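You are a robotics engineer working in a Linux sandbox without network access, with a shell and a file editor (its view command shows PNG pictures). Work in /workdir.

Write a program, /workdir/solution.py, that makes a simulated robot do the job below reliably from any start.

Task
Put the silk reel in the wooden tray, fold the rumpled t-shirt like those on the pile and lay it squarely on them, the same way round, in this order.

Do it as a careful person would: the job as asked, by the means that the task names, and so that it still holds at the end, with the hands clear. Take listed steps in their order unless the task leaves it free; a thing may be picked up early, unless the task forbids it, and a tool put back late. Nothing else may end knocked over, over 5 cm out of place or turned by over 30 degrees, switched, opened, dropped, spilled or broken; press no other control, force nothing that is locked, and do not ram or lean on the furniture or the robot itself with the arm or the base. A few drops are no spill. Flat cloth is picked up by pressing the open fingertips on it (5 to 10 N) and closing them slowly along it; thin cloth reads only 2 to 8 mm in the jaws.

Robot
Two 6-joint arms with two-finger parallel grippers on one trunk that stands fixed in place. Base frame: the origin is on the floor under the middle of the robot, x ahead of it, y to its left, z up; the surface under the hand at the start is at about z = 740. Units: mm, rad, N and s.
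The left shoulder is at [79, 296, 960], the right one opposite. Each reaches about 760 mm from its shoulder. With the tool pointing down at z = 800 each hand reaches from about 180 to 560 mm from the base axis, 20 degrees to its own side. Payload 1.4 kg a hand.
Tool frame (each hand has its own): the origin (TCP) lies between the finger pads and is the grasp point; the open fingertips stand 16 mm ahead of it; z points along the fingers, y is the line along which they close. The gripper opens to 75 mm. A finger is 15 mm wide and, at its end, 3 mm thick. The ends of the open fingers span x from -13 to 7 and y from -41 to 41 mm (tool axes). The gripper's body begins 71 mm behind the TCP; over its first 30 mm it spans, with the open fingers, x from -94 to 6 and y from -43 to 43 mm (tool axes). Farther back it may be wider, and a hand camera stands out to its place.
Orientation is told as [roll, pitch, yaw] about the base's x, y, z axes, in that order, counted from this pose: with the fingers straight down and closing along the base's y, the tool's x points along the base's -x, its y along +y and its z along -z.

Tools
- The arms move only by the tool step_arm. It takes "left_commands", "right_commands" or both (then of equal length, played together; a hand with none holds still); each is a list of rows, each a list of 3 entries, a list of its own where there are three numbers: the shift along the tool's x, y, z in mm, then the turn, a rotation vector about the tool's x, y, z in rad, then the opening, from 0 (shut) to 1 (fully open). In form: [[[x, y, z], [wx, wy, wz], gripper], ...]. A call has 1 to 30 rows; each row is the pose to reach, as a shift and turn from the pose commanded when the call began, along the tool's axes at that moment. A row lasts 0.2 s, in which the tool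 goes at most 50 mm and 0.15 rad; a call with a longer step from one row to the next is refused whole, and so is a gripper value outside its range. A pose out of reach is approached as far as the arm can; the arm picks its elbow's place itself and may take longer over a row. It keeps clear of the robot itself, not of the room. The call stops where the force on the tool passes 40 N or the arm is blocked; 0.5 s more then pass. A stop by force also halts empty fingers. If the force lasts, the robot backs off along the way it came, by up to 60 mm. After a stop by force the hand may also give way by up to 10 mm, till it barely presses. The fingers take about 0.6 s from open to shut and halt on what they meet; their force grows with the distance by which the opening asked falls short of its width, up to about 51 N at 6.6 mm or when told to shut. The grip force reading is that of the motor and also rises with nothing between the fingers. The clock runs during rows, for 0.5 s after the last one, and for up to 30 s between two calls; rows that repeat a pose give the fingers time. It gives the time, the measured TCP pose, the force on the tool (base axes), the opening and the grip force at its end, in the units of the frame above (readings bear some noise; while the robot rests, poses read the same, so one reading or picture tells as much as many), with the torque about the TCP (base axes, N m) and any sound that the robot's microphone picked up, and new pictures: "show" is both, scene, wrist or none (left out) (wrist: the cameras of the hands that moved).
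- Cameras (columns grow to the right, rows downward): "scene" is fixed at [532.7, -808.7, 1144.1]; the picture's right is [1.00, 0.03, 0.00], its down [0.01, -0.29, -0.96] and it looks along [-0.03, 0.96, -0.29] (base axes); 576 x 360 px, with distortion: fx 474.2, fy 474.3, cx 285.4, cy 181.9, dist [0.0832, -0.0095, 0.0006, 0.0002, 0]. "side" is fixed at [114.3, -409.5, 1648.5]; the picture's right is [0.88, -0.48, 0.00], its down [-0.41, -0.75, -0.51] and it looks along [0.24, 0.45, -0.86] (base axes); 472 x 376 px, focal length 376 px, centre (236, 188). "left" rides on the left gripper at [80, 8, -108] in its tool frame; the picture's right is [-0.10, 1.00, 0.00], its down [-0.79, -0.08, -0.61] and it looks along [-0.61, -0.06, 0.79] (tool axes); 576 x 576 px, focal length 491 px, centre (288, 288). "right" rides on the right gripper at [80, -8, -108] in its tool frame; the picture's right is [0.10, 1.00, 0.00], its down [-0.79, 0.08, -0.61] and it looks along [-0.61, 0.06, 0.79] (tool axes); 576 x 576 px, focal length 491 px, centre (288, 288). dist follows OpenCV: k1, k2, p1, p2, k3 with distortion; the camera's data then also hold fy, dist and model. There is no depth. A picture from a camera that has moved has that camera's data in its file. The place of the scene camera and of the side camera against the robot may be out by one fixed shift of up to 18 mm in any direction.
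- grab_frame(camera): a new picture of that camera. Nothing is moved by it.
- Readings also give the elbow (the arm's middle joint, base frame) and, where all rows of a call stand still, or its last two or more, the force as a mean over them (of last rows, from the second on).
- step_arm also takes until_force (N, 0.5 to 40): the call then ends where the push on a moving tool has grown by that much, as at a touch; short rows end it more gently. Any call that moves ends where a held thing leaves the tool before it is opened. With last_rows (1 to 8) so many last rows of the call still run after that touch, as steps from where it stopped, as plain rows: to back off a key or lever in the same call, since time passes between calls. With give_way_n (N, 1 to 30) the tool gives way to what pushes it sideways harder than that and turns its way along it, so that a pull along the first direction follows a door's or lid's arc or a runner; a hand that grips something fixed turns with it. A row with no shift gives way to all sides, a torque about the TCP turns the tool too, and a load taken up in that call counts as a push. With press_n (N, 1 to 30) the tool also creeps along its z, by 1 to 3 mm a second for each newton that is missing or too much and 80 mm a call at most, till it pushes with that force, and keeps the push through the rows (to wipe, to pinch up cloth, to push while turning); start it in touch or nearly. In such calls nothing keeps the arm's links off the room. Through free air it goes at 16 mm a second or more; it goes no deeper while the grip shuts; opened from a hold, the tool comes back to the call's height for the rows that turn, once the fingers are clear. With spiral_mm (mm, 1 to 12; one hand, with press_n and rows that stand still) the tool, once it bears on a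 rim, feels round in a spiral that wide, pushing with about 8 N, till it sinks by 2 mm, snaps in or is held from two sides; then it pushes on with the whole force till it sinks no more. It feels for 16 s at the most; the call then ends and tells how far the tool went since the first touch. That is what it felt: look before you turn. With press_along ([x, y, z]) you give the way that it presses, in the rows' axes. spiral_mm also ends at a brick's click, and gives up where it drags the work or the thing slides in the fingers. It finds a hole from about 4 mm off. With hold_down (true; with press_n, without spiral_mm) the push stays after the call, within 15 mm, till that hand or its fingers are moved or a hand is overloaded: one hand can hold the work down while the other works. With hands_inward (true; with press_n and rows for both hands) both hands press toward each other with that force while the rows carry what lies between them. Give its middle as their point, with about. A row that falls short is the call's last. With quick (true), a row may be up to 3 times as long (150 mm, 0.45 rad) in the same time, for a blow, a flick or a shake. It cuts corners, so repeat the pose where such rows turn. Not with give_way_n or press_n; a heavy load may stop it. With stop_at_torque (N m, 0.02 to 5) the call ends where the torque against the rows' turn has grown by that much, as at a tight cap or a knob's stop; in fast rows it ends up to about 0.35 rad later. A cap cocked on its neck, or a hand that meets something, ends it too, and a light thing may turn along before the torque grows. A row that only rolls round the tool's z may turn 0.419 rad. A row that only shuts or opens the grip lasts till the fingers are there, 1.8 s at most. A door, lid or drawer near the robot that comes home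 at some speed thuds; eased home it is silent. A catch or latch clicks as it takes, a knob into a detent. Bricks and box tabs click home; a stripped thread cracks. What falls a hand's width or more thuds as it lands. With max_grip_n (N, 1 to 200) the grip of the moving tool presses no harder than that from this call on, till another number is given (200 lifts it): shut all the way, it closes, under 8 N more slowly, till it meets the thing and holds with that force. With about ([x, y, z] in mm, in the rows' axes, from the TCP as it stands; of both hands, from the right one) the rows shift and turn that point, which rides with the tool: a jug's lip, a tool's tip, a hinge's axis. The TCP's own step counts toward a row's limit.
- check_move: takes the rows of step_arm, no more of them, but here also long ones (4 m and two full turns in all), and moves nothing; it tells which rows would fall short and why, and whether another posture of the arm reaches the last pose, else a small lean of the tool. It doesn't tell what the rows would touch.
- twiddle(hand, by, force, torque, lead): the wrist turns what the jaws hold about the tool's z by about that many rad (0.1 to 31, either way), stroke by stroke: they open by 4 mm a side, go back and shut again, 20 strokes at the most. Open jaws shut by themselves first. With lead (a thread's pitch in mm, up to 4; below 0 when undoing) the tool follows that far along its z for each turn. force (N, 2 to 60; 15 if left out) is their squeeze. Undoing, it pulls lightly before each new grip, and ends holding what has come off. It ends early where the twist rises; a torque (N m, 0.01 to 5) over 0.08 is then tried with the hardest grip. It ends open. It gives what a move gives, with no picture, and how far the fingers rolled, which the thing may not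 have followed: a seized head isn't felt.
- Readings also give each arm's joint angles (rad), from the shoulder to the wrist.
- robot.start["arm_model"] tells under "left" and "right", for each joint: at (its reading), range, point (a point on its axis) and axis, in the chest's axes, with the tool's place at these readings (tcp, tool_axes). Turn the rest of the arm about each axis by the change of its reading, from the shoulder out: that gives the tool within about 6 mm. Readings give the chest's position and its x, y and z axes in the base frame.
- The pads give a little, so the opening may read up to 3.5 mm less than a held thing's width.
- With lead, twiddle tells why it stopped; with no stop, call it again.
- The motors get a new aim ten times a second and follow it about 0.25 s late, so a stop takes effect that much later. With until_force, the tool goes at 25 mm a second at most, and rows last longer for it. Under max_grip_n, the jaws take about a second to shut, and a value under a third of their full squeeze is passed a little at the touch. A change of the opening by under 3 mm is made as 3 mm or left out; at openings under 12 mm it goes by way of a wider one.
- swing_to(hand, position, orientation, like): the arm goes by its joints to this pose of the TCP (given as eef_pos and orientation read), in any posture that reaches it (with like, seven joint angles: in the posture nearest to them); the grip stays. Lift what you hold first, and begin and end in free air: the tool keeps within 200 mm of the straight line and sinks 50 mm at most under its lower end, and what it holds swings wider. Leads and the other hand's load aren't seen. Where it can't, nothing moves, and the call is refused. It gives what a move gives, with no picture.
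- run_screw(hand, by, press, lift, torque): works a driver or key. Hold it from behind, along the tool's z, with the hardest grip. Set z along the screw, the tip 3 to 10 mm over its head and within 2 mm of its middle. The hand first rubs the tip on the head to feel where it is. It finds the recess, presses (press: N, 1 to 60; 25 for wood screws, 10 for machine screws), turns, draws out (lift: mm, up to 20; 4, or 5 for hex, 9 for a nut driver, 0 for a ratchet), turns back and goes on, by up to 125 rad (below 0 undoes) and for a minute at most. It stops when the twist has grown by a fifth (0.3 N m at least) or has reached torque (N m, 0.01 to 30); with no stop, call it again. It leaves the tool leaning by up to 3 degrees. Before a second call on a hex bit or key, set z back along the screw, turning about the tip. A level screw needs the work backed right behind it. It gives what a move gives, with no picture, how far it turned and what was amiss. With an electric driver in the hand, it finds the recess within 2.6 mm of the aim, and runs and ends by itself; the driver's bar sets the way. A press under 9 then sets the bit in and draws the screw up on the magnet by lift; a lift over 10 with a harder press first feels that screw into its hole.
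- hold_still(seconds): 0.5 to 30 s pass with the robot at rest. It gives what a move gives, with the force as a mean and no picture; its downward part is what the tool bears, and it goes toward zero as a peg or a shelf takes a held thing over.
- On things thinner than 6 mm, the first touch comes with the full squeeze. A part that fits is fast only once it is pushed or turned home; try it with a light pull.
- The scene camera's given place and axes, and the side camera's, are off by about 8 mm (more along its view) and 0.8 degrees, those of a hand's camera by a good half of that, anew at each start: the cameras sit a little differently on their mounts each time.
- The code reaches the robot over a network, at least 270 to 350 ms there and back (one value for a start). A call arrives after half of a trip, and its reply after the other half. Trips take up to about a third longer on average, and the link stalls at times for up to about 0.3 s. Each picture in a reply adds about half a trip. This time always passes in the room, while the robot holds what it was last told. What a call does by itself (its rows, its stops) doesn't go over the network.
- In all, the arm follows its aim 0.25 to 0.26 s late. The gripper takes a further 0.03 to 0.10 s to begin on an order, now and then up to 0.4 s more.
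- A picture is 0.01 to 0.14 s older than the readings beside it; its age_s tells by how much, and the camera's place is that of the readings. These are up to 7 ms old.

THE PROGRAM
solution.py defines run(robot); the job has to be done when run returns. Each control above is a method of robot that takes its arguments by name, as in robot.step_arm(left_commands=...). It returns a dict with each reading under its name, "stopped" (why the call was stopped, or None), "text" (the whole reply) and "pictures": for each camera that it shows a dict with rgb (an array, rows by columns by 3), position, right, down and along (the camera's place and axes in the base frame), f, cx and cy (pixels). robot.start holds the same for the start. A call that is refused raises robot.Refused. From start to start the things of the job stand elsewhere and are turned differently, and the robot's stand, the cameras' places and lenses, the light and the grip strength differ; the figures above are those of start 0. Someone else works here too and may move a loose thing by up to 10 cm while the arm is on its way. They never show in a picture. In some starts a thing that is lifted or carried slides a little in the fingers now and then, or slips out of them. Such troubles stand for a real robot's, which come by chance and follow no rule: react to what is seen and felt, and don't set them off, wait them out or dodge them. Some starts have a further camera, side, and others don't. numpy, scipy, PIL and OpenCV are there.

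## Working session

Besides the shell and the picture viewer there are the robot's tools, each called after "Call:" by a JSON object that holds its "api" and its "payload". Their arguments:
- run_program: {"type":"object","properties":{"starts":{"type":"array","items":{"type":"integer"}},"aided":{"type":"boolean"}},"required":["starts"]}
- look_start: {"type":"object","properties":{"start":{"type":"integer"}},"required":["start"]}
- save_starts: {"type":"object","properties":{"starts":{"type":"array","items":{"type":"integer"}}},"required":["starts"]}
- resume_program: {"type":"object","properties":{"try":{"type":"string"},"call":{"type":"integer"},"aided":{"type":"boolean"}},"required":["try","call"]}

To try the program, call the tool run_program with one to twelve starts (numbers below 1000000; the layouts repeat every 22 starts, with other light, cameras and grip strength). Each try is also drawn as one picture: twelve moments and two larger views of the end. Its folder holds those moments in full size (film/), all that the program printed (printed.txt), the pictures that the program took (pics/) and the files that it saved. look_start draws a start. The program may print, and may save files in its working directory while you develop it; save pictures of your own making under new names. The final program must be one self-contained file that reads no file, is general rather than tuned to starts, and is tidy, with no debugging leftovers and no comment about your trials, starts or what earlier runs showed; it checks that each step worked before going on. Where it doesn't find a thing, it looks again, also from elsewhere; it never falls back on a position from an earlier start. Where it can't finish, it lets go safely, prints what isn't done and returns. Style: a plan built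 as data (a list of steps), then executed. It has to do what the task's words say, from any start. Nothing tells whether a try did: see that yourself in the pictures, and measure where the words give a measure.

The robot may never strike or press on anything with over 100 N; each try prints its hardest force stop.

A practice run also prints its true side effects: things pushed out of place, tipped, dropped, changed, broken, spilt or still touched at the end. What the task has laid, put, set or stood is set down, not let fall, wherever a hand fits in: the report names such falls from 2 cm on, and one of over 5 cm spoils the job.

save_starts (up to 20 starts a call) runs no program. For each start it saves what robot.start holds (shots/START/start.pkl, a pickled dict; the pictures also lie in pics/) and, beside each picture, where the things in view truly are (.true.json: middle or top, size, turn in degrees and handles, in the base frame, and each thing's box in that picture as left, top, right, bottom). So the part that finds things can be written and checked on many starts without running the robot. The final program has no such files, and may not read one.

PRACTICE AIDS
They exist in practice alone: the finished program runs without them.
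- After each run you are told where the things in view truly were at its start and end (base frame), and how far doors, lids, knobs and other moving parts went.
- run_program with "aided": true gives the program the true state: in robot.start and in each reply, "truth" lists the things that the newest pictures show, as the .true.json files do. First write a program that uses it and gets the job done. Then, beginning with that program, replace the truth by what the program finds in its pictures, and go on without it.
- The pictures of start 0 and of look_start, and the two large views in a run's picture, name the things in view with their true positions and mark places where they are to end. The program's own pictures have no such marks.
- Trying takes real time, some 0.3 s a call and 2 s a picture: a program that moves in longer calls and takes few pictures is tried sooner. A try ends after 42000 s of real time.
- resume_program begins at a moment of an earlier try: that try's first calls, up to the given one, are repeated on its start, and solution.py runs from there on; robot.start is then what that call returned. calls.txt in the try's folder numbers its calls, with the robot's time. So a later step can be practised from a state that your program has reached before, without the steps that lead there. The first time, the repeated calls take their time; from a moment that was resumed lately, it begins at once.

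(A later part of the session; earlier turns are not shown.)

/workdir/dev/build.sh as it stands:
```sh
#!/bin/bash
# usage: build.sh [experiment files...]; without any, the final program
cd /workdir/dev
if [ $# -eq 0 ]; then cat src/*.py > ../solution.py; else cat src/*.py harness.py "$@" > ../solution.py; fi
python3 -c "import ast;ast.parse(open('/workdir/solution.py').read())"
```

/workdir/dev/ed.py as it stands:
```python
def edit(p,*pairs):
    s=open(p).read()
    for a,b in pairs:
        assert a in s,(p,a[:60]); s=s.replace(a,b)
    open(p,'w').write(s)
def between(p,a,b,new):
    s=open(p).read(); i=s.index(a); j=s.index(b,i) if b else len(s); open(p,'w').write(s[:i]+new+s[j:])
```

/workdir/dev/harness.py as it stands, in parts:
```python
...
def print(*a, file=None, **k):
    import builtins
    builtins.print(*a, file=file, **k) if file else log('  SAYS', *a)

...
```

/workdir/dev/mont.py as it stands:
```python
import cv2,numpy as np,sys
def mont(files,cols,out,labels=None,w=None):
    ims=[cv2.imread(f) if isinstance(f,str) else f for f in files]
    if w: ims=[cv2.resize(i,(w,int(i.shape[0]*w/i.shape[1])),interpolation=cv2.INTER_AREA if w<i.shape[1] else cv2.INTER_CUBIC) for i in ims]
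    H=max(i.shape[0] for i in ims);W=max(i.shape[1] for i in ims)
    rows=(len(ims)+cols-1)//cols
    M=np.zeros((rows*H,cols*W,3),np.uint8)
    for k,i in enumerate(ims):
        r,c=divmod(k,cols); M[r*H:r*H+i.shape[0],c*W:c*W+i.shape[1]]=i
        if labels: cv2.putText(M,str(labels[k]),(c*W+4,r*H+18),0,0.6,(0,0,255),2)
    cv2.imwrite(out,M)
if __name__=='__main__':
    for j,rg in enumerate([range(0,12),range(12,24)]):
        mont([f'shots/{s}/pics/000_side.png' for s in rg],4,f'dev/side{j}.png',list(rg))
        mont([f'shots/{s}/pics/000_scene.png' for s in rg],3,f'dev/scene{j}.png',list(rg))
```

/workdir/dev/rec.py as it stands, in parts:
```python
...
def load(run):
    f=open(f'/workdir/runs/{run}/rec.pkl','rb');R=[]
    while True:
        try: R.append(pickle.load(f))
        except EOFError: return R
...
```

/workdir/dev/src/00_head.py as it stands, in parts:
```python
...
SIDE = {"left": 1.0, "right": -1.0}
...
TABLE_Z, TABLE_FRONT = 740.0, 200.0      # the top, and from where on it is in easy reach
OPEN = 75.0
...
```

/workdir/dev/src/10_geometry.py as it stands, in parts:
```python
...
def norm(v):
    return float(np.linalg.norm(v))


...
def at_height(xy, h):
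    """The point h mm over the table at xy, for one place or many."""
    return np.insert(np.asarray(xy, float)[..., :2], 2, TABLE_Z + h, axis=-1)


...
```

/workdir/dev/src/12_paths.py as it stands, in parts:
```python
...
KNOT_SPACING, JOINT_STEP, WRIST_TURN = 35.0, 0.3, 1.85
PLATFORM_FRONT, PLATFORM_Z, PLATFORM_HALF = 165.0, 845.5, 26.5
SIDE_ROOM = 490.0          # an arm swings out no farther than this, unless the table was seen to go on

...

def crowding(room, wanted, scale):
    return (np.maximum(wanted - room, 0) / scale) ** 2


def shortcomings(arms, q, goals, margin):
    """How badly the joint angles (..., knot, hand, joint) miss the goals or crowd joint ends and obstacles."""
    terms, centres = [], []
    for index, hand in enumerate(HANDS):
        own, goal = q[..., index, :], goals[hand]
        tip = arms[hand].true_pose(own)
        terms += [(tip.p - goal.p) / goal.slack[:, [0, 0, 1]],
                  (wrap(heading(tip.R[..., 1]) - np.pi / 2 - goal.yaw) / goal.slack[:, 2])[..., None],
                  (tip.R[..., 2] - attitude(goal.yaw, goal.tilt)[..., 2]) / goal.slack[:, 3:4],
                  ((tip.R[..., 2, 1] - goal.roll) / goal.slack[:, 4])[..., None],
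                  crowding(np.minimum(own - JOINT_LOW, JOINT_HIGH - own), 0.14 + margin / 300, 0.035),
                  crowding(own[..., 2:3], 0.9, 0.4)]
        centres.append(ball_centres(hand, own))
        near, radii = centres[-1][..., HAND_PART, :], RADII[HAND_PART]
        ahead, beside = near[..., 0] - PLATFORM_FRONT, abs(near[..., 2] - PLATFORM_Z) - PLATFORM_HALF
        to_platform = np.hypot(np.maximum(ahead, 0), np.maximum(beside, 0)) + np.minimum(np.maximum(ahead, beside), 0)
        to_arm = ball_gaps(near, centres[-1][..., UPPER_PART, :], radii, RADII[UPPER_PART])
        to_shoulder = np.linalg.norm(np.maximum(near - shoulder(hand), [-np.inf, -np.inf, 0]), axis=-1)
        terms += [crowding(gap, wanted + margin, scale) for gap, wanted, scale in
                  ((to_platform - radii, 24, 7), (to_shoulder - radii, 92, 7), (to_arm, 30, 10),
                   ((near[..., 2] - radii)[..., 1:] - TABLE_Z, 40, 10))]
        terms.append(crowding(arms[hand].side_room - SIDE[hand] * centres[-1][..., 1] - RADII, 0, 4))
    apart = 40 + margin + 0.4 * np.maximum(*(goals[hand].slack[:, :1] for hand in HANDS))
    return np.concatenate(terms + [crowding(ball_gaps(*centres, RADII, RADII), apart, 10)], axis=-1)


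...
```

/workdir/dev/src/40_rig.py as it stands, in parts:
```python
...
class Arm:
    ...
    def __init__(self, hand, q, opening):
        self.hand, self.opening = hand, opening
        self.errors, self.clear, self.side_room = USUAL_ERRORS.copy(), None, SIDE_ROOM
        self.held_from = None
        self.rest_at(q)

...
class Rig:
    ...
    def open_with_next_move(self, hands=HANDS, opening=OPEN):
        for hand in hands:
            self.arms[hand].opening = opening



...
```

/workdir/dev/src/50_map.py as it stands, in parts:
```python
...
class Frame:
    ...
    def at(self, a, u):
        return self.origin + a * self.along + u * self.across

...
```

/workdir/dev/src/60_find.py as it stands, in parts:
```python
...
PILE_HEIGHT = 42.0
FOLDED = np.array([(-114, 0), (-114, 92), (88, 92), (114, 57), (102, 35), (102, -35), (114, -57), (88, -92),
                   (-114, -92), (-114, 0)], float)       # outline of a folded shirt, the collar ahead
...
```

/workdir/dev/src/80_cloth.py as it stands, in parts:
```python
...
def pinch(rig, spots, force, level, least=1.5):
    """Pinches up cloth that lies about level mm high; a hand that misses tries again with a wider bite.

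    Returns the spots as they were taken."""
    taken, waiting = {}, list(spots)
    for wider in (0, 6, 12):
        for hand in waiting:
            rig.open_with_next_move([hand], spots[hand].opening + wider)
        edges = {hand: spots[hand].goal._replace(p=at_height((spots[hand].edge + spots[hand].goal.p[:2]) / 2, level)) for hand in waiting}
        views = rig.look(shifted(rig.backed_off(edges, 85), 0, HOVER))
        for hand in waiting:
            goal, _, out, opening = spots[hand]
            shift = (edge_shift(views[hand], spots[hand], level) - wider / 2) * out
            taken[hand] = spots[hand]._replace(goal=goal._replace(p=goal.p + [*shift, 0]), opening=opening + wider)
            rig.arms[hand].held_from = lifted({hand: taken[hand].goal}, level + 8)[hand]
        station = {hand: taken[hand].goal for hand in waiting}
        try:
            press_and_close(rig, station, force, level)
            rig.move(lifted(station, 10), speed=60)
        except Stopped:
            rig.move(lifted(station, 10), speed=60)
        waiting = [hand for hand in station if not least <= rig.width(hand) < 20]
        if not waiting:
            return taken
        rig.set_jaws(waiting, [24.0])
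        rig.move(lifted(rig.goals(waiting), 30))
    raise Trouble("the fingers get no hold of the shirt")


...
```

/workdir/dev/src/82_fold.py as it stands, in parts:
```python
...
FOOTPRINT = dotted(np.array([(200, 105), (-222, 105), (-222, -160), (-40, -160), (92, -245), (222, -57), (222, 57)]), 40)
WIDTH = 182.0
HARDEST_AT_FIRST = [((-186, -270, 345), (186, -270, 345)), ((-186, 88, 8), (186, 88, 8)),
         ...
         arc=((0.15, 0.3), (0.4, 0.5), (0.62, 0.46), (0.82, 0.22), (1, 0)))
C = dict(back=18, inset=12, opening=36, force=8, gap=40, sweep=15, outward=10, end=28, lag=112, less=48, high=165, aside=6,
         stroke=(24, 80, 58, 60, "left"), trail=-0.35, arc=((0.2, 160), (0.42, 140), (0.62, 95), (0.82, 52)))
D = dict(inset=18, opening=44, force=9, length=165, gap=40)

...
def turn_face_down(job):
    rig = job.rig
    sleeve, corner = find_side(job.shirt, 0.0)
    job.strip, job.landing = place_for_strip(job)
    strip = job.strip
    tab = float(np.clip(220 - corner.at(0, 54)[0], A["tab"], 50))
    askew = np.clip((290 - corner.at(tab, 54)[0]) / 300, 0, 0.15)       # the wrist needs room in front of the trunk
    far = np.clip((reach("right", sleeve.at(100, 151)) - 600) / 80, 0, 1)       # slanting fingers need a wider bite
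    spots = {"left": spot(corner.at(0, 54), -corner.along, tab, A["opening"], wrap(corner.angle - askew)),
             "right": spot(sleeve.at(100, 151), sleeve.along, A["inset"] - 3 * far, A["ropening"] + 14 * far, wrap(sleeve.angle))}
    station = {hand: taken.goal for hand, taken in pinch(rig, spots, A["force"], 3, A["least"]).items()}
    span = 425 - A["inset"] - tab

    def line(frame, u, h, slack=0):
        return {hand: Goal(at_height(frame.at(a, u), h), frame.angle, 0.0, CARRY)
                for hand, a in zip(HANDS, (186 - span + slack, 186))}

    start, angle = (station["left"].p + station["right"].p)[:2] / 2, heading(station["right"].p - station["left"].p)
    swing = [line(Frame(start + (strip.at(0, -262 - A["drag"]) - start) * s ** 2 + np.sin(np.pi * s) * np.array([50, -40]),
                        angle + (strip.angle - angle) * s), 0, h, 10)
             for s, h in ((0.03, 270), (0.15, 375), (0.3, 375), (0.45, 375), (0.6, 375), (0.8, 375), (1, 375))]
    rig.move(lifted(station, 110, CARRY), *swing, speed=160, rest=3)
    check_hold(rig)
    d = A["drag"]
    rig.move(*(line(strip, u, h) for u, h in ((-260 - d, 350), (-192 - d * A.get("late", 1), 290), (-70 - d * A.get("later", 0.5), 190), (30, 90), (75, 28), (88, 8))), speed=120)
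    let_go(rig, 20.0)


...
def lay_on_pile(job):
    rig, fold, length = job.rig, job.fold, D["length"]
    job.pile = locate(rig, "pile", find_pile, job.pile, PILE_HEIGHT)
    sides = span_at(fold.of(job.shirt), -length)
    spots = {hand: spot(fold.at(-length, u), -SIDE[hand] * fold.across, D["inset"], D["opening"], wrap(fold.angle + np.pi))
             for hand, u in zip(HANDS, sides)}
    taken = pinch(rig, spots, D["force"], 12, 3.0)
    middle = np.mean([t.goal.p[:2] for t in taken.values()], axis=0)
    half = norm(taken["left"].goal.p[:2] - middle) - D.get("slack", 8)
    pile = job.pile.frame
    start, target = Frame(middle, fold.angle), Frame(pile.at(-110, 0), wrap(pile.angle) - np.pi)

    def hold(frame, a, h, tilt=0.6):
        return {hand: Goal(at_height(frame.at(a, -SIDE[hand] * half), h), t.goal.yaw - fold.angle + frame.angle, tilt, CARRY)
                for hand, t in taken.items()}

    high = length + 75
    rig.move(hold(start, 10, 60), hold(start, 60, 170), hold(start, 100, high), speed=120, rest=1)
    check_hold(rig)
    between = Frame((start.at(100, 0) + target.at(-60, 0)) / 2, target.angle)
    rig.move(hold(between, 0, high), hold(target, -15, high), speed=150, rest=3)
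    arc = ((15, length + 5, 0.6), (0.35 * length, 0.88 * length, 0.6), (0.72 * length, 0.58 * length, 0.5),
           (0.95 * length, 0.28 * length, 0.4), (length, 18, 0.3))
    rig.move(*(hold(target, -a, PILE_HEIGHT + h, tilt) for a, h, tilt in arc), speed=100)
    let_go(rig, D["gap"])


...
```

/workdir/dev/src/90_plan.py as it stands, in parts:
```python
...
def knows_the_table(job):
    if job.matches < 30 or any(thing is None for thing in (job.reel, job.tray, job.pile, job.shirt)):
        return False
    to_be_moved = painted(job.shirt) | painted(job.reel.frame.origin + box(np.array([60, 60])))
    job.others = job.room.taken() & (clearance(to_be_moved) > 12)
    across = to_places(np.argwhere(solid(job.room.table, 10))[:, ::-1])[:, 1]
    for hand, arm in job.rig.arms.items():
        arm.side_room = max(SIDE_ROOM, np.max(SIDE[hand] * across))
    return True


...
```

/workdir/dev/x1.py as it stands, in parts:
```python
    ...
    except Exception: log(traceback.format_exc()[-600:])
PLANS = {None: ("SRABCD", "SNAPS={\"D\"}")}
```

View /workdir/dev/t.png

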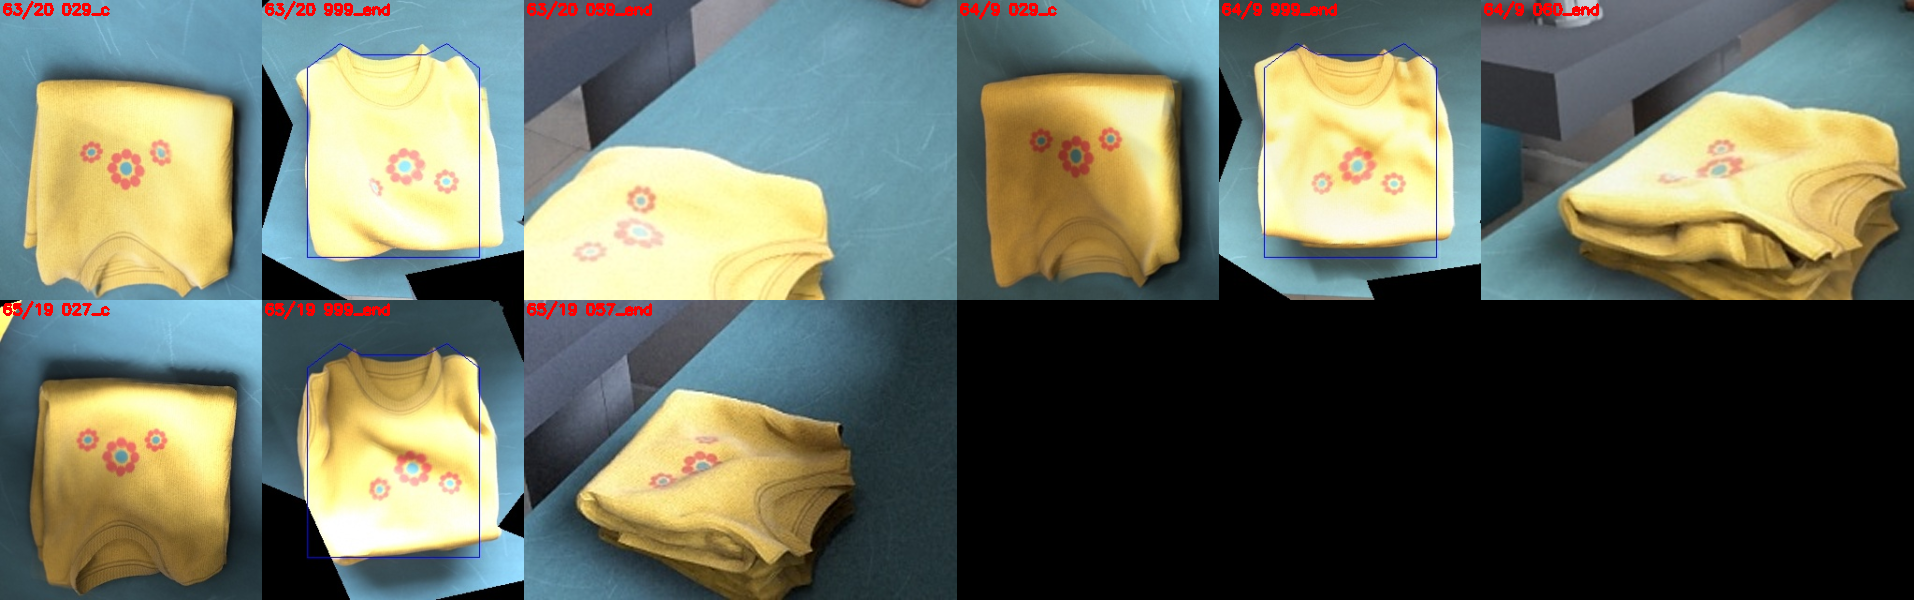

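```bash
cd /workdir/dev && python3 - <<'E'
from rec import *
R=load('064_start9')
T=[r[2]['truth'] for r in R if r[2].get('truth')][-1]
for t in T:
    if 'shirt' in t['name']: print({k:v for k,v in t.items() if k not in ('box','boxes')})
R=load('054_start19'); last=None
for i,r in enumerate(R):
    P=[t for t in r[2].get('truth') or [] if t['name'].startswith('folded') and 'centre' in t]
    if P:
        p=max(P,key=lambda t:t['centre'][2]); c=(np.round(p['centre']).tolist(),p.get('turn',p.get('yaw_deg')))
        if c!=last and p['centre'][2]>760: print(i,c); last=c
E
for s in 2 5 9 11 13 15 17 19 20; do grep -A30 '^B t' /workdir/runs/054_start$s/log.txt | grep -B30 '^C t' | grep seen | tail -1 | sed 's/TRUE.*//'; done
```

```text
{'name': 'rumpled t-shirt', 'centre': [334.0, -422.0, 795.0], 'corners': [[429.0, -314.0, 807.0], [241.0, -325.0, 787.0], [247.0, -527.0, 802.0], [441.0, -505.0, 800.0]], 'top_z': 828.0, 'own_corners': [[432.0, -371.0, 789.0], [366.0, -477.0, 787.0], [346.0, -403.0, 798.0], [353.0, -420.0, 787.0]], 'lies_open': 0.29, 'neck': [439.0, -411.0, 783.0]}
{'name': 'folded yellow t-shirt', 'centre': [338.0, -417.0, 771.0], 'size': [189.0, 229.0, 21.0], 'yaw': -89.0, 'tilt': 0, 'foot_top_z': [761.0, 782.0]}
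{'name': 'folded yellow t-shirt', 'centre': [349.0, -424.0, 750.0], 'size': [189.0, 229.0, 21.0], 'yaw': -91.0, 'tilt': 0, 'foot_top_z': [738.0, 762.0]}
0 ([388.0, -217.0, 771.0], None)
49 ([393.0, -217.0, 770.0], None)
50 ([393.0, -217.0, 771.0], None)
  seen 4 area 82 a -223..217 [-107,89] [-108,88] [-105,92] [-107,99] sides [194,411,195,413] top 23 
  seen 4 area 80 a -224..212 [-111,82] [-108,88] [-104,93] [-109,94] sides [196,399,195,412] top 27 
  seen 4 area 83 a -226..212 [-114,84] [-112,86] [-108,92] [-107,93] sides [187,409,196,415] top 26 
  seen 4 area 81 a -231..197 [-106,83] [-110,93] [-106,96] [-109,96] sides [179,392,189,402] top 43 
  seen 4 area 80 a -220..214 [-116,80] [-108,84] [-105,84] [-111,88] sides [196,402,190,417] top 26 
  seen 4 area 80 a -226..209 [-111,80] [-111,87] [-106,91] [-104,91] sides [185,403,185,411] top 29 
  seen 4 area 82 a -226..215 [-114,83] [-108,88] [-105,93] [-111,91] sides [194,404,196,418] top 26 
  seen 4 area 81 a -228..207 [-114,77] [-112,82] [-109,88] [-112,92] sides [192,398,205,415] top 29 
```

```bash
cd /workdir/dev && python3 - <<'E'
from ed import *
edit('src/12_paths.py',
('''        ahead, beside = near[..., 0] - PLATFORM_FRONT, abs(near[..., 2] - PLATFORM_Z) - PLATFORM_HALF
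        to_platform = np.hypot(np.maximum(ahead, 0), np.maximum(beside, 0)) + np.minimum(np.maximum(ahead, beside), 0)
''','''        to_platform, to_pile = (box_gaps(near, *block) for block in (PLATFORM, arms[hand].pile))
'''),
('''                   ((near[..., 2] - radii)[..., 1:] - TABLE_Z, 40, 10))]''','''                   ((near[..., 2] - radii)[..., 1:] - TABLE_Z, 40, 10), ((to_pile - radii)[..., 1:], 22, 6))]'''),
('PLATFORM_FRONT, PLATFORM_Z, PLATFORM_HALF = 165.0, 845.5, 26.5\n','PLATFORM = (np.array([0.0, 0.0, 845.5]), np.array([165.0, 900.0, 26.5]))      # under the shoulders: middle, half sizes\n'),
('def crowding(','''def box_gaps(points, middle, half):
    """How far points lie outside a box; inside it is negative."""
    beyond = abs(points - middle) - half
    return np.linalg.norm(np.maximum(beyond, 0), axis=-1) + np.minimum(beyond.max(axis=-1), 0)


def crowding('''))
edit('src/40_rig.py',("        self.held_from = None\n","        self.pile, self.held_from = PLATFORM, None\n"))
edit('src/90_plan.py',('''        arm.side_room = max(SIDE_ROOM, np.max(SIDE[hand] * across))
''','''        arm.side_room = max(SIDE_ROOM, np.max(SIDE[hand] * across))
        arm.pile = at_height(job.pile.frame.origin, -100), np.append(abs(FOLDED @ job.pile.frame.axes).max(axis=0) + 8, 100 + PILE_HEIGHT)
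'''))
edit('src/82_fold.py',('WIDTH = 182.0','WIDTH = 174.0'),('corner.at(0, 54)','corner.at(0, 61)'),('corner.at(tab, 54)','corner.at(tab, 61)'),('sleeve.at(100, 151)','sleeve.at(104, 158)'),
('span = 425 -','span = 429 -'),('aside=6,','aside=12,'),('D = dict(inset=18, opening=44, force=9, length=165,','D = dict(inset=24, opening=54, force=9, length=158, least=5.7, left=5,'),
('D["force"], 12, 3.0)','D["force"], 12, D["least"])'),('pile.at(-110, 0)','pile.at(-110, D["left"])'))
edit('x1.py',('PLANS = {None: ("SRABCD", "SNAPS={\\"D\\"}")}','PLANS = {None: ("SRABCD", ""), **{s: ("SRABCD", "D.update(inset=28,opening=64)") for s in (1,3,9,13,17,20)}}'))
E
grep -n "PLATFORM_" src/*.py; tail -1 x1.py; ./build.sh x1.py; for s in 19 3; do (timeout 500 python3 fake.py $s > /tmp/dry$s.txt 2>&1 &); done; sleep 120; for s in 19 3; do tail -3 /tmp/dry$s.txt; grep -E 'SAYS|FAILED|Error|JUMP|place|carry|^D t' /tmp/dry_start$s/log.txt | cut -c1-150; done
```

```text
PLANS = {None: ("SRABCD", ""), **{s: ("SRABCD", "D.update(inset=28,opening=64)") for s in (1,3,9,13,17,20)}}
  carry right to [560,-70] [8,25,26]
  carry left to [401,534] [-37,34,43]
  place -125 [540,110] hem to 5
   JUMP 1.02 [8, 1, 4] 9
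D t 0.0
  SAYS Could not lay it on the pile: the fingers get no hold of the shirt.
  SAYS Could not lay it on the pile: the fingers get no hold of the shirt.
  SAYS Could not lay it on the pile: the fingers get no hold of the shirt.
  FAILED
  carry right to [260,352] [13,73,43]
  place -135 [540,50] hem to 5
   JUMP 1.04 [4, 0, 4] 40
   JUMP 0.90 [33, 0, 5] 37
D t 0.0
AssertionError
```

```bash
cd /workdir/dev && tail -12 /tmp/dry_start3/log.txt | cut -c1-160; grep -n "assert\|width" fake.py | cut -c1-220
```

```text
    ~~~~~^^^^^^^^^^^^^^^^^^^^^^^^^^^^^^
  File "solution.py", line 631, in play
    self.reply = self.robot.step_arm(**options)
                 ~~~~~~~~~~~~~~~~~~~^^^^^^^^^^^
  File "solution.py", line 1505, in call
    t = time.time(); r = getattr(s.r, name)(**k); s.n += 1
                         ~~~~~~~~~~~~~~~~~~^^^^^
  File "/workdir/dev/fake.py", line 19, in step_arm
    assert all(0<=x[2]<=1 for x in rows)
           ~~~^^^^^^^^^^^^^^^^^^^^^^^^^^
AssertionError

16:                rows=k[h+'_commands'];assert 1<=len(rows)<=30
17:                a=np.array([[0,0,0]]+[x[0] for x in rows]);assert np.linalg.norm(np.diff(a,axis=0),axis=1).max()<=50,('step',a)
18:                w=Rot.from_rotvec([[0,0,0]]+[x[1] for x in rows]);assert (w[:-1].inv()*w[1:]).magnitude().max()<=.15,'turn'
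19:                assert all(0<=x[2]<=1 for x in rows)
22:                r[h+'_gripper_width']=max(R.thick,rows[-1][2]*75)
```

```bash
cd /workdir/dev && python3 - <<'E'
from ed import *
edit('src/80_cloth.py',('rig.open_with_next_move([hand], spots[hand].opening + wider)','rig.open_with_next_move([hand], min(spots[hand].opening + wider, OPEN))'))
E
grep -n "thick" fake.py | cut -c1-200; sed -i 's/R.thick *= *[345]\(\.[0-9]\)\?\b/R.thick=6.2/' fake.py; grep -n "thick" fake.py | cut -c1-200;  ./build.sh x1.py; timeout 500 python3 fake.py 3 2>&1 | tail -2; grep -E 'SAYS|FAILED|Error|JUMP|place|carry|^D t' /tmp/dry_start3/log.txt | cut -c1-150
```

```text
22:                r[h+'_gripper_width']=max(R.thick,rows[-1][2]*75)
55:    R.thick=30;r=_carry(job);R.thick=4;where['reel']=job.reel.frame.origin;return r
57:    R.thick=30;_carry(job);R.thick=4;where['reel']=job.reel.frame.origin
58:g['carry_reel']=carry;R.thick=4;g['is_over_tray']=lambda *a:True
22:                r[h+'_gripper_width']=max(R.thick,rows[-1][2]*75)
55:    R.thick=30;r=_carry(job);R.thick=6.2;where['reel']=job.reel.frame.origin;return r
57:    R.thick=30;_carry(job);R.thick=6.2;where['reel']=job.reel.frame.origin
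58:g['carry_reel']=carry;R.thick=6.2;g['is_over_tray']=lambda *a:True
  carry right to [260,352] [13,73,43]
  place -135 [540,50] hem to 5
   JUMP 1.04 [4, 0, 4] 40
   JUMP 0.90 [33, 0, 5] 37
D t 0.0
```

Call:
{"api": "run_program", "payload": {"starts": [0,1,2,3,5,9,11,13,15,17,19,20], "aided": true}}

```text
start 0: the program ran to its end; ended at 342 s after 188 calls; force stops 0; side effects: none; picture: runs/066_start0/film.png
truly, at the start (base frame, mm): silk reel middle [666.0, -145.0, 761.0], turned -50.0 degrees; wooden tray top [285.0, 405.0, 744.0], turned -107.0 degrees; rumpled t-shirt middle [372.0, 119.0, 748.0], its own corners (two of the hem, then the upper outer ends) [[300.0, 270.0, 742.0], [173.0, 49.0, 742.0], [415.0, -121.0, 743.0], [429.0, 317.0, 741.0]], the middle of its top edge [547.0, 110.0, 742.0], 67% lying open; folded yellow t-shirt middle [338.0, -267.0, 771.0], turned -89.0 degrees; folded yellow t-shirt middle [349.0, -274.0, 750.0], turned -91.0 degrees; neck disc middle [319.0, -555.0, 744.0], turned -90.0 degrees; wooden tray middle [285.0, 405.0, 750.0], turned -107.0 degrees
truly, at the end (base frame, mm): silk reel middle [290.0, 416.0, 766.0], turned 58.0 degrees; wooden tray top [285.0, 405.0, 744.0], turned -107.0 degrees; rumpled t-shirt middle [337.0, -272.0, 796.0], its own corners (two of the hem, then the upper outer ends) [[408.0, -194.0, 794.0], [388.0, -297.0, 787.0], [343.0, -242.0, 797.0], [358.0, -257.0, 787.0]], the middle of its top edge [429.0, -288.0, 802.0], 27% lying open; wooden tray middle [285.0, 405.0, 750.0], turned -107.0 degrees; folded yellow t-shirt middle [338.0, -267.0, 771.0], turned -89.0 degrees; folded yellow t-shirt middle [349.0, -274.0, 750.0], turned -91.0 degrees

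start 1: the program ran to its end; ended at 318 s after 157 calls; force stops 0; side effects: none; picture: runs/066_start1/film.png
truly, at the start (base frame, mm): silk reel middle [574.0, -149.0, 761.0], turned 67.0 degrees; wooden tray top [288.0, 479.0, 744.0], turned -112.0 degrees; rumpled t-shirt middle [382.0, 200.0, 748.0], its own corners (two of the hem, then the upper outer ends) [[281.0, 334.0, 742.0], [202.0, 91.0, 742.0], [473.0, -26.0, 743.0], [398.0, 406.0, 741.0]], the middle of its top edge [555.0, 227.0, 742.0], 67% lying open; folded yellow t-shirt middle [338.0, -217.0, 771.0], turned -89.0 degrees; neck disc middle [319.0, -505.0, 744.0], turned -90.0 degrees; folded yellow t-shirt middle [349.0, -224.0, 750.0], turned -91.0 degrees; wooden tray middle [288.0, 479.0, 750.0], turned -112.0 degrees
truly, at the end (base frame, mm): silk reel middle [282.0, 482.0, 766.0], turned -176.0 degrees; wooden tray top [289.0, 480.0, 744.0], turned -112.0 degrees; rumpled t-shirt middle [331.0, -209.0, 800.0], its own corners (two of the hem, then the upper outer ends) [[401.0, -138.0, 799.0], [308.0, -216.0, 783.0], [304.0, -251.0, 785.0], [364.0, -217.0, 784.0]], the middle of its top edge [389.0, -240.0, 799.0], 24% lying open; folded yellow t-shirt middle [338.0, -217.0, 771.0], turned -89.0 degrees; wooden tray middle [289.0, 480.0, 750.0], turned -112.0 degrees; folded yellow t-shirt middle [349.0, -224.0, 750.0], turned -91.0 degrees

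start 2: the program ran to its end; ended at 329 s after 181 calls; force stops 0; side effects: none; picture: runs/066_start2/film.png
truly, at the start (base frame, mm): silk reel middle [514.0, -280.0, 761.0], turned -87.0 degrees; wooden tray top [375.0, 512.0, 744.0], turned -126.0 degrees; rumpled t-shirt middle [383.0, 158.0, 748.0], its own corners (two of the hem, then the upper outer ends) [[304.0, 306.0, 742.0], [188.0, 79.0, 742.0], [438.0, -79.0, 743.0], [431.0, 359.0, 741.0]], the middle of its top edge [559.0, 158.0, 742.0], 67% lying open; folded yellow t-shirt middle [338.0, -267.0, 771.0], turned -89.0 degrees; folded yellow t-shirt middle [349.0, -274.0, 750.0], turned -91.0 degrees; neck disc middle [319.0, -555.0, 744.0], turned -90.0 degrees; wooden tray middle [375.0, 512.0, 750.0], turned -126.0 degrees
truly, at the end (base frame, mm): silk reel middle [378.0, 510.0, 766.0], turned 4.0 degrees; wooden tray top [375.0, 512.0, 744.0], turned -126.0 degrees; rumpled t-shirt middle [315.0, -277.0, 801.0], its own corners (two of the hem, then the upper outer ends) [[409.0, -232.0, 794.0], [389.0, -312.0, 787.0], [325.0, -239.0, 802.0], [276.0, -253.0, 794.0]], the middle of its top edge [404.0, -245.0, 801.0], 24% lying open; folded yellow t-shirt middle [338.0, -267.0, 771.0], turned -89.0 degrees; wooden tray middle [375.0, 512.0, 750.0], turned -126.0 degrees; folded yellow t-shirt middle [349.0, -274.0, 750.0], turned -91.0 degrees

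start 3: the program ran to its end; ended at 253 s after 136 calls; force stops 0; side effects: none; picture: runs/066_start3/film.png
truly, at the start (base frame, mm): silk reel middle [546.0, -187.0, 761.0], turned -90.0 degrees; wooden tray top [260.0, 352.0, 744.0], turned -127.0 degrees; rumpled t-shirt middle [408.0, 34.0, 748.0], its own corners (two of the hem, then the upper outer ends) [[295.0, 159.0, 742.0], [238.0, -90.0, 742.0], [519.0, -182.0, 743.0], [405.0, 241.0, 741.0]], the middle of its top edge [578.0, 77.0, 742.0], 67% lying open; folded yellow t-shirt middle [338.0, -367.0, 771.0], turned -89.0 degrees; folded yellow t-shirt middle [349.0, -374.0, 750.0], turned -91.0 degrees; wooden tray middle [260.0, 352.0, 750.0], turned -127.0 degrees
truly, at the end (base frame, mm): silk reel middle [258.0, 367.0, 766.0], turned 42.0 degrees; wooden tray top [261.0, 354.0, 744.0], turned -127.0 degrees; rumpled t-shirt middle [501.0, 2.0, 750.0], its own corners (two of the hem, then the upper outer ends) [[466.0, 109.0, 752.0], [553.0, 29.0, 748.0], [521.0, 74.0, 751.0], [522.0, 1.0, 752.0]], the middle of its top edge [619.0, 71.0, 742.0], 36% lying open; folded yellow t-shirt middle [338.0, -367.0, 771.0], turned -89.0 degrees; folded yellow t-shirt middle [349.0, -374.0, 750.0], turned -91.0 degrees; wooden tray middle [261.0, 354.0, 750.0], turned -127.0 degrees

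start 5: the program ran to its end; ended at 275 s after 156 calls; force stops 0; side effects: none; picture: runs/066_start5/film.png
truly, at the start (base frame, mm): silk reel middle [602.0, -231.0, 761.0], turned 72.0 degrees; rumpled t-shirt middle [392.0, 162.0, 748.0], its own corners (two of the hem, then the upper outer ends) [[314.0, 311.0, 742.0], [197.0, 83.0, 742.0], [446.0, -75.0, 743.0], [441.0, 363.0, 741.0]], the middle of its top edge [568.0, 161.0, 742.0], 67% lying open; folded yellow t-shirt middle [338.0, -267.0, 771.0], turned -89.0 degrees; folded yellow t-shirt middle [349.0, -274.0, 750.0], turned -91.0 degrees; neck disc middle [319.0, -555.0, 744.0], turned -90.0 degrees; wooden tray middle [353.0, 463.0, 750.0], turned -72.0 degrees
truly, at the end (base frame, mm): silk reel middle [356.0, 465.0, 766.0], turned 162.0 degrees; rumpled t-shirt middle [453.0, 27.0, 754.0], its own corners (two of the hem, then the upper outer ends) [[449.0, 88.0, 757.0], [477.0, 37.0, 746.0], [478.0, 95.0, 758.0], [465.0, 88.0, 748.0]], the middle of its top edge [538.0, 28.0, 764.0], 29% lying open; folded yellow t-shirt middle [338.0, -267.0, 771.0], turned -89.0 degrees; folded yellow t-shirt middle [349.0, -274.0, 750.0], turned -91.0 degrees

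start 9: the program ran to its end; ended at 313 s after 161 calls; force stops 0; side effects: none; picture: runs/066_start9/film.png
truly, at the start (base frame, mm): silk reel middle [542.0, -431.0, 761.0], turned -139.0 degrees; wooden tray top [340.0, 280.0, 744.0], turned -100.0 degrees; rumpled t-shirt middle [365.0, -30.0, 748.0], its own corners (two of the hem, then the upper outer ends) [[290.0, 121.0, 742.0], [167.0, -103.0, 742.0], [412.0, -268.0, 743.0], [418.0, 170.0, 741.0]], the middle of its top edge [540.0, -35.0, 742.0], 67% lying open; folded yellow t-shirt middle [338.0, -417.0, 771.0], turned -89.0 degrees; folded yellow t-shirt middle [349.0, -424.0, 750.0], turned -91.0 degrees; wooden tray middle [340.0, 280.0, 750.0], turned -100.0 degrees; shoulder piece middle [222.0, -705.0, 753.0], turned -77.0 degrees; neck disc middle [319.0, -705.0, 744.0], turned -90.0 degrees
truly, at the end (base frame, mm): silk reel middle [339.0, 289.0, 766.0], turned -57.0 degrees; wooden tray top [340.0, 280.0, 744.0], turned -100.0 degrees; rumpled t-shirt middle [339.0, -415.0, 796.0], its own corners (two of the hem, then the upper outer ends) [[410.0, -369.0, 795.0], [399.0, -425.0, 789.0], [355.0, -384.0, 801.0], [383.0, -429.0, 790.0]], the middle of its top edge [447.0, -394.0, 783.0], 28% lying open; wooden tray middle [340.0, 280.0, 750.0], turned -100.0 degrees; folded yellow t-shirt middle [338.0, -417.0, 771.0], turned -89.0 degrees; folded yellow t-shirt middle [349.0, -424.0, 750.0], turned -91.0 degrees; neck disc middle [319.0, -705.0, 744.0], turned -90.0 degrees

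start 11: the program ran to its end; ended at 329 s after 163 calls; force stops 0; side effects: none; picture: runs/066_start11/film.png
truly, at the start (base frame, mm): silk reel middle [650.0, 27.0, 761.0], turned -135.0 degrees; wooden tray top [365.0, 481.0, 744.0], turned -117.0 degrees; rumpled t-shirt middle [396.0, 198.0, 748.0], its own corners (two of the hem, then the upper outer ends) [[297.0, 333.0, 742.0], [215.0, 91.0, 742.0], [484.0, -29.0, 743.0], [415.0, 403.0, 742.0]], the middle of its top edge [570.0, 223.0, 742.0], 67% lying open; folded yellow t-shirt middle [338.0, -217.0, 771.0], turned -89.0 degrees; folded yellow t-shirt middle [349.0, -224.0, 750.0], turned -91.0 degrees; wooden tray middle [365.0, 481.0, 750.0], turned -117.0 degrees; neck disc middle [319.0, -505.0, 744.0], turned -90.0 degrees
truly, at the end (base frame, mm): silk reel middle [370.0, 490.0, 766.0], turned -79.0 degrees; wooden tray top [365.0, 481.0, 744.0], turned -117.0 degrees; rumpled t-shirt middle [336.0, -220.0, 798.0], its own corners (two of the hem, then the upper outer ends) [[430.0, -161.0, 791.0], [363.0, -262.0, 794.0], [341.0, -186.0, 803.0], [358.0, -221.0, 794.0]], the middle of its top edge [440.0, -194.0, 785.0], 26% lying open; folded yellow t-shirt middle [338.0, -217.0, 771.0], turned -89.0 degrees; wooden tray middle [365.0, 481.0, 750.0], turned -117.0 degrees; folded yellow t-shirt middle [349.0, -224.0, 750.0], turned -91.0 degrees

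start 13: the program ran to its end; ended at 276 s after 143 calls; force stops 0; side effects: none; picture: runs/066_start13/film.png
truly, at the start (base frame, mm): silk reel middle [580.0, -335.0, 761.0], turned -115.0 degrees; wooden tray top [361.0, 220.0, 744.0], turned -62.0 degrees; rumpled t-shirt middle [443.0, -45.0, 748.0], its own corners (two of the hem, then the upper outer ends) [[372.0, 107.0, 742.0], [244.0, -115.0, 742.0], [485.0, -285.0, 743.0], [501.0, 153.0, 741.0]], the middle of its top edge [618.0, -55.0, 742.0], 68% lying open; wooden tray middle [361.0, 220.0, 750.0], turned -62.0 degrees; folded yellow t-shirt middle [388.0, -467.0, 771.0], turned -89.0 degrees; folded yellow t-shirt middle [399.0, -474.0, 750.0], turned -91.0 degrees
truly, at the end (base frame, mm): silk reel middle [364.0, 223.0, 766.0], turned -50.0 degrees; wooden tray top [361.0, 220.0, 744.0], turned -62.0 degrees; rumpled t-shirt middle [527.0, -78.0, 752.0], its own corners (two of the hem, then the upper outer ends) [[567.0, -12.0, 749.0], [602.0, -81.0, 746.0], [502.0, -11.0, 758.0], [484.0, -17.0, 741.0]], the middle of its top edge [598.0, 28.0, 742.0], 33% lying open; wooden tray middle [361.0, 220.0, 750.0], turned -62.0 degrees; folded yellow t-shirt middle [388.0, -467.0, 771.0], turned -89.0 degrees; folded yellow t-shirt middle [399.0, -474.0, 750.0], turned -91.0 degrees

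start 15: the program ran to its end; ended at 300 s after 164 calls; force stops 0; side effects: none; picture: runs/066_start15/film.png
truly, at the start (base frame, mm): silk reel middle [532.0, -309.0, 761.0], turned 12.0 degrees; wooden tray top [266.0, 271.0, 744.0], turned -117.0 degrees; rumpled t-shirt middle [411.0, 54.0, 748.0], its own corners (two of the hem, then the upper outer ends) [[331.0, 202.0, 742.0], [216.0, -26.0, 742.0], [467.0, -183.0, 743.0], [458.0, 255.0, 741.0]], the middle of its top edge [586.0, 55.0, 742.0], 67% lying open; wooden tray middle [266.0, 271.0, 750.0], turned -117.0 degrees; folded yellow t-shirt middle [338.0, -367.0, 771.0], turned -89.0 degrees; folded yellow t-shirt middle [349.0, -374.0, 750.0], turned -91.0 degrees
truly, at the end (base frame, mm): silk reel middle [268.0, 278.0, 766.0], turned 83.0 degrees; wooden tray top [266.0, 271.0, 744.0], turned -117.0 degrees; rumpled t-shirt middle [322.0, -363.0, 799.0], its own corners (two of the hem, then the upper outer ends) [[387.0, -317.0, 792.0], [274.0, -284.0, 792.0], [296.0, -416.0, 782.0], [380.0, -333.0, 782.0]], the middle of its top edge [445.0, -381.0, 803.0], 27% lying open; folded yellow t-shirt middle [338.0, -367.0, 771.0], turned -89.0 degrees; wooden tray middle [266.0, 271.0, 750.0], turned -117.0 degrees; folded yellow t-shirt middle [349.0, -374.0, 750.0], turned -91.0 degrees; shoulder piece middle [222.0, -655.0, 753.0], turned -77.0 degrees; neck disc middle [319.0, -655.0, 744.0], turned -90.0 degrees

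start 17: the program ran to its end; ended at 288 s after 157 calls; force stops 0; side effects: none; picture: runs/066_start17/film.png
truly, at the start (base frame, mm): silk reel middle [583.0, -304.0, 761.0], turned -170.0 degrees; wooden tray top [341.0, 375.0, 744.0], turned -100.0 degrees; rumpled t-shirt middle [459.0, 52.0, 748.0], its own corners (two of the hem, then the upper outer ends) [[404.0, 210.0, 742.0], [254.0, 4.0, 742.0], [476.0, -191.0, 743.0], [538.0, 243.0, 741.0]], the middle of its top edge [632.0, 24.0, 742.0], 67% lying open; folded yellow t-shirt middle [388.0, -367.0, 771.0], turned -89.0 degrees; wooden tray middle [341.0, 375.0, 750.0], turned -100.0 degrees; folded yellow t-shirt middle [399.0, -374.0, 750.0], turned -91.0 degrees; shoulder piece middle [272.0, -655.0, 753.0], turned -77.0 degrees; neck disc middle [369.0, -655.0, 744.0], turned -90.0 degrees
truly, at the end (base frame, mm): silk reel middle [346.0, 376.0, 766.0], turned -87.0 degrees; wooden tray top [341.0, 375.0, 744.0], turned -100.0 degrees; rumpled t-shirt middle [511.0, -8.0, 751.0], its own corners (two of the hem, then the upper outer ends) [[489.0, 81.0, 752.0], [560.0, 30.0, 746.0], [513.0, 57.0, 753.0], [583.0, -4.0, 753.0]], the middle of its top edge [630.0, 58.0, 742.0], 34% lying open; folded yellow t-shirt middle [388.0, -367.0, 771.0], turned -89.0 degrees; folded yellow t-shirt middle [399.0, -374.0, 750.0], turned -91.0 degrees; wooden tray middle [341.0, 375.0, 750.0], turned -100.0 degrees

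start 19: the program ran to its end; ended at 350 s after 178 calls; force stops 0; side effects: none; picture: runs/066_start19/film.png
truly, at the start (base frame, mm): silk reel middle [572.0, -228.0, 761.0], turned -115.0 degrees; wooden tray top [401.0, 534.0, 744.0], turned -55.0 degrees; rumpled t-shirt middle [431.0, 155.0, 748.0], its own corners (two of the hem, then the upper outer ends) [[353.0, 304.0, 742.0], [236.0, 77.0, 742.0], [484.0, -82.0, 743.0], [480.0, 356.0, 741.0]], the middle of its top edge [607.0, 154.0, 742.0], 67% lying open; shoulder piece middle [272.0, -505.0, 753.0], turned -77.0 degrees; neck disc middle [369.0, -505.0, 744.0], turned -90.0 degrees; folded yellow t-shirt middle [388.0, -217.0, 771.0], turned -89.0 degrees; folded yellow t-shirt middle [399.0, -224.0, 750.0], turned -91.0 degrees; wooden tray middle [401.0, 534.0, 750.0], turned -55.0 degrees; form slice middle [368.0, -622.0, 753.0], turned -95.0 degrees; form slice middle [468.0, -622.0, 753.0], turned -97.0 degrees
truly, at the end (base frame, mm): silk reel middle [398.0, 539.0, 766.0], turned -32.0 degrees; wooden tray top [401.0, 534.0, 744.0], turned -55.0 degrees; rumpled t-shirt middle [378.0, -219.0, 798.0], its own corners (two of the hem, then the upper outer ends) [[477.0, -165.0, 790.0], [429.0, -246.0, 788.0], [392.0, -177.0, 805.0], [367.0, -217.0, 786.0]], the middle of its top edge [483.0, -185.0, 787.0], 27% lying open; folded yellow t-shirt middle [388.0, -217.0, 771.0], turned -89.0 degrees; folded yellow t-shirt middle [399.0, -224.0, 750.0], turned -91.0 degrees; wooden tray middle [401.0, 534.0, 750.0], turned -55.0 degrees

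start 20: the program ran to its end; ended at 272 s after 147 calls; force stops 0; side effects: none; picture: runs/066_start20/film.png
truly, at the start (base frame, mm): silk reel middle [573.0, -294.0, 761.0], turned 109.0 degrees; wooden tray top [333.0, 214.0, 744.0], turned -97.0 degrees; rumpled t-shirt middle [443.0, -1.0, 748.0], its own corners (two of the hem, then the upper outer ends) [[357.0, 144.0, 742.0], [251.0, -89.0, 742.0], [508.0, -235.0, 743.0], [481.0, 202.0, 741.0]], the middle of its top edge [618.0, 7.0, 742.0], 68% lying open; folded yellow t-shirt middle [388.0, -417.0, 771.0], turned -89.0 degrees; folded yellow t-shirt middle [399.0, -424.0, 750.0], turned -91.0 degrees; wooden tray middle [333.0, 214.0, 750.0], turned -97.0 degrees
truly, at the end (base frame, mm): silk reel middle [335.0, 223.0, 766.0], turned 171.0 degrees; wooden tray top [333.0, 214.0, 744.0], turned -97.0 degrees; rumpled t-shirt middle [485.0, -134.0, 752.0], its own corners (two of the hem, then the upper outer ends) [[518.0, -97.0, 748.0], [565.0, -139.0, 747.0], [462.0, -56.0, 755.0], [498.0, -115.0, 755.0]], the middle of its top edge [563.0, -21.0, 742.0], 33% lying open; wooden tray middle [333.0, 214.0, 750.0], turned -97.0 degrees; folded yellow t-shirt middle [388.0, -417.0, 771.0], turned -89.0 degrees; folded yellow t-shirt middle [399.0, -424.0, 750.0], turned -91.0 degrees
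```

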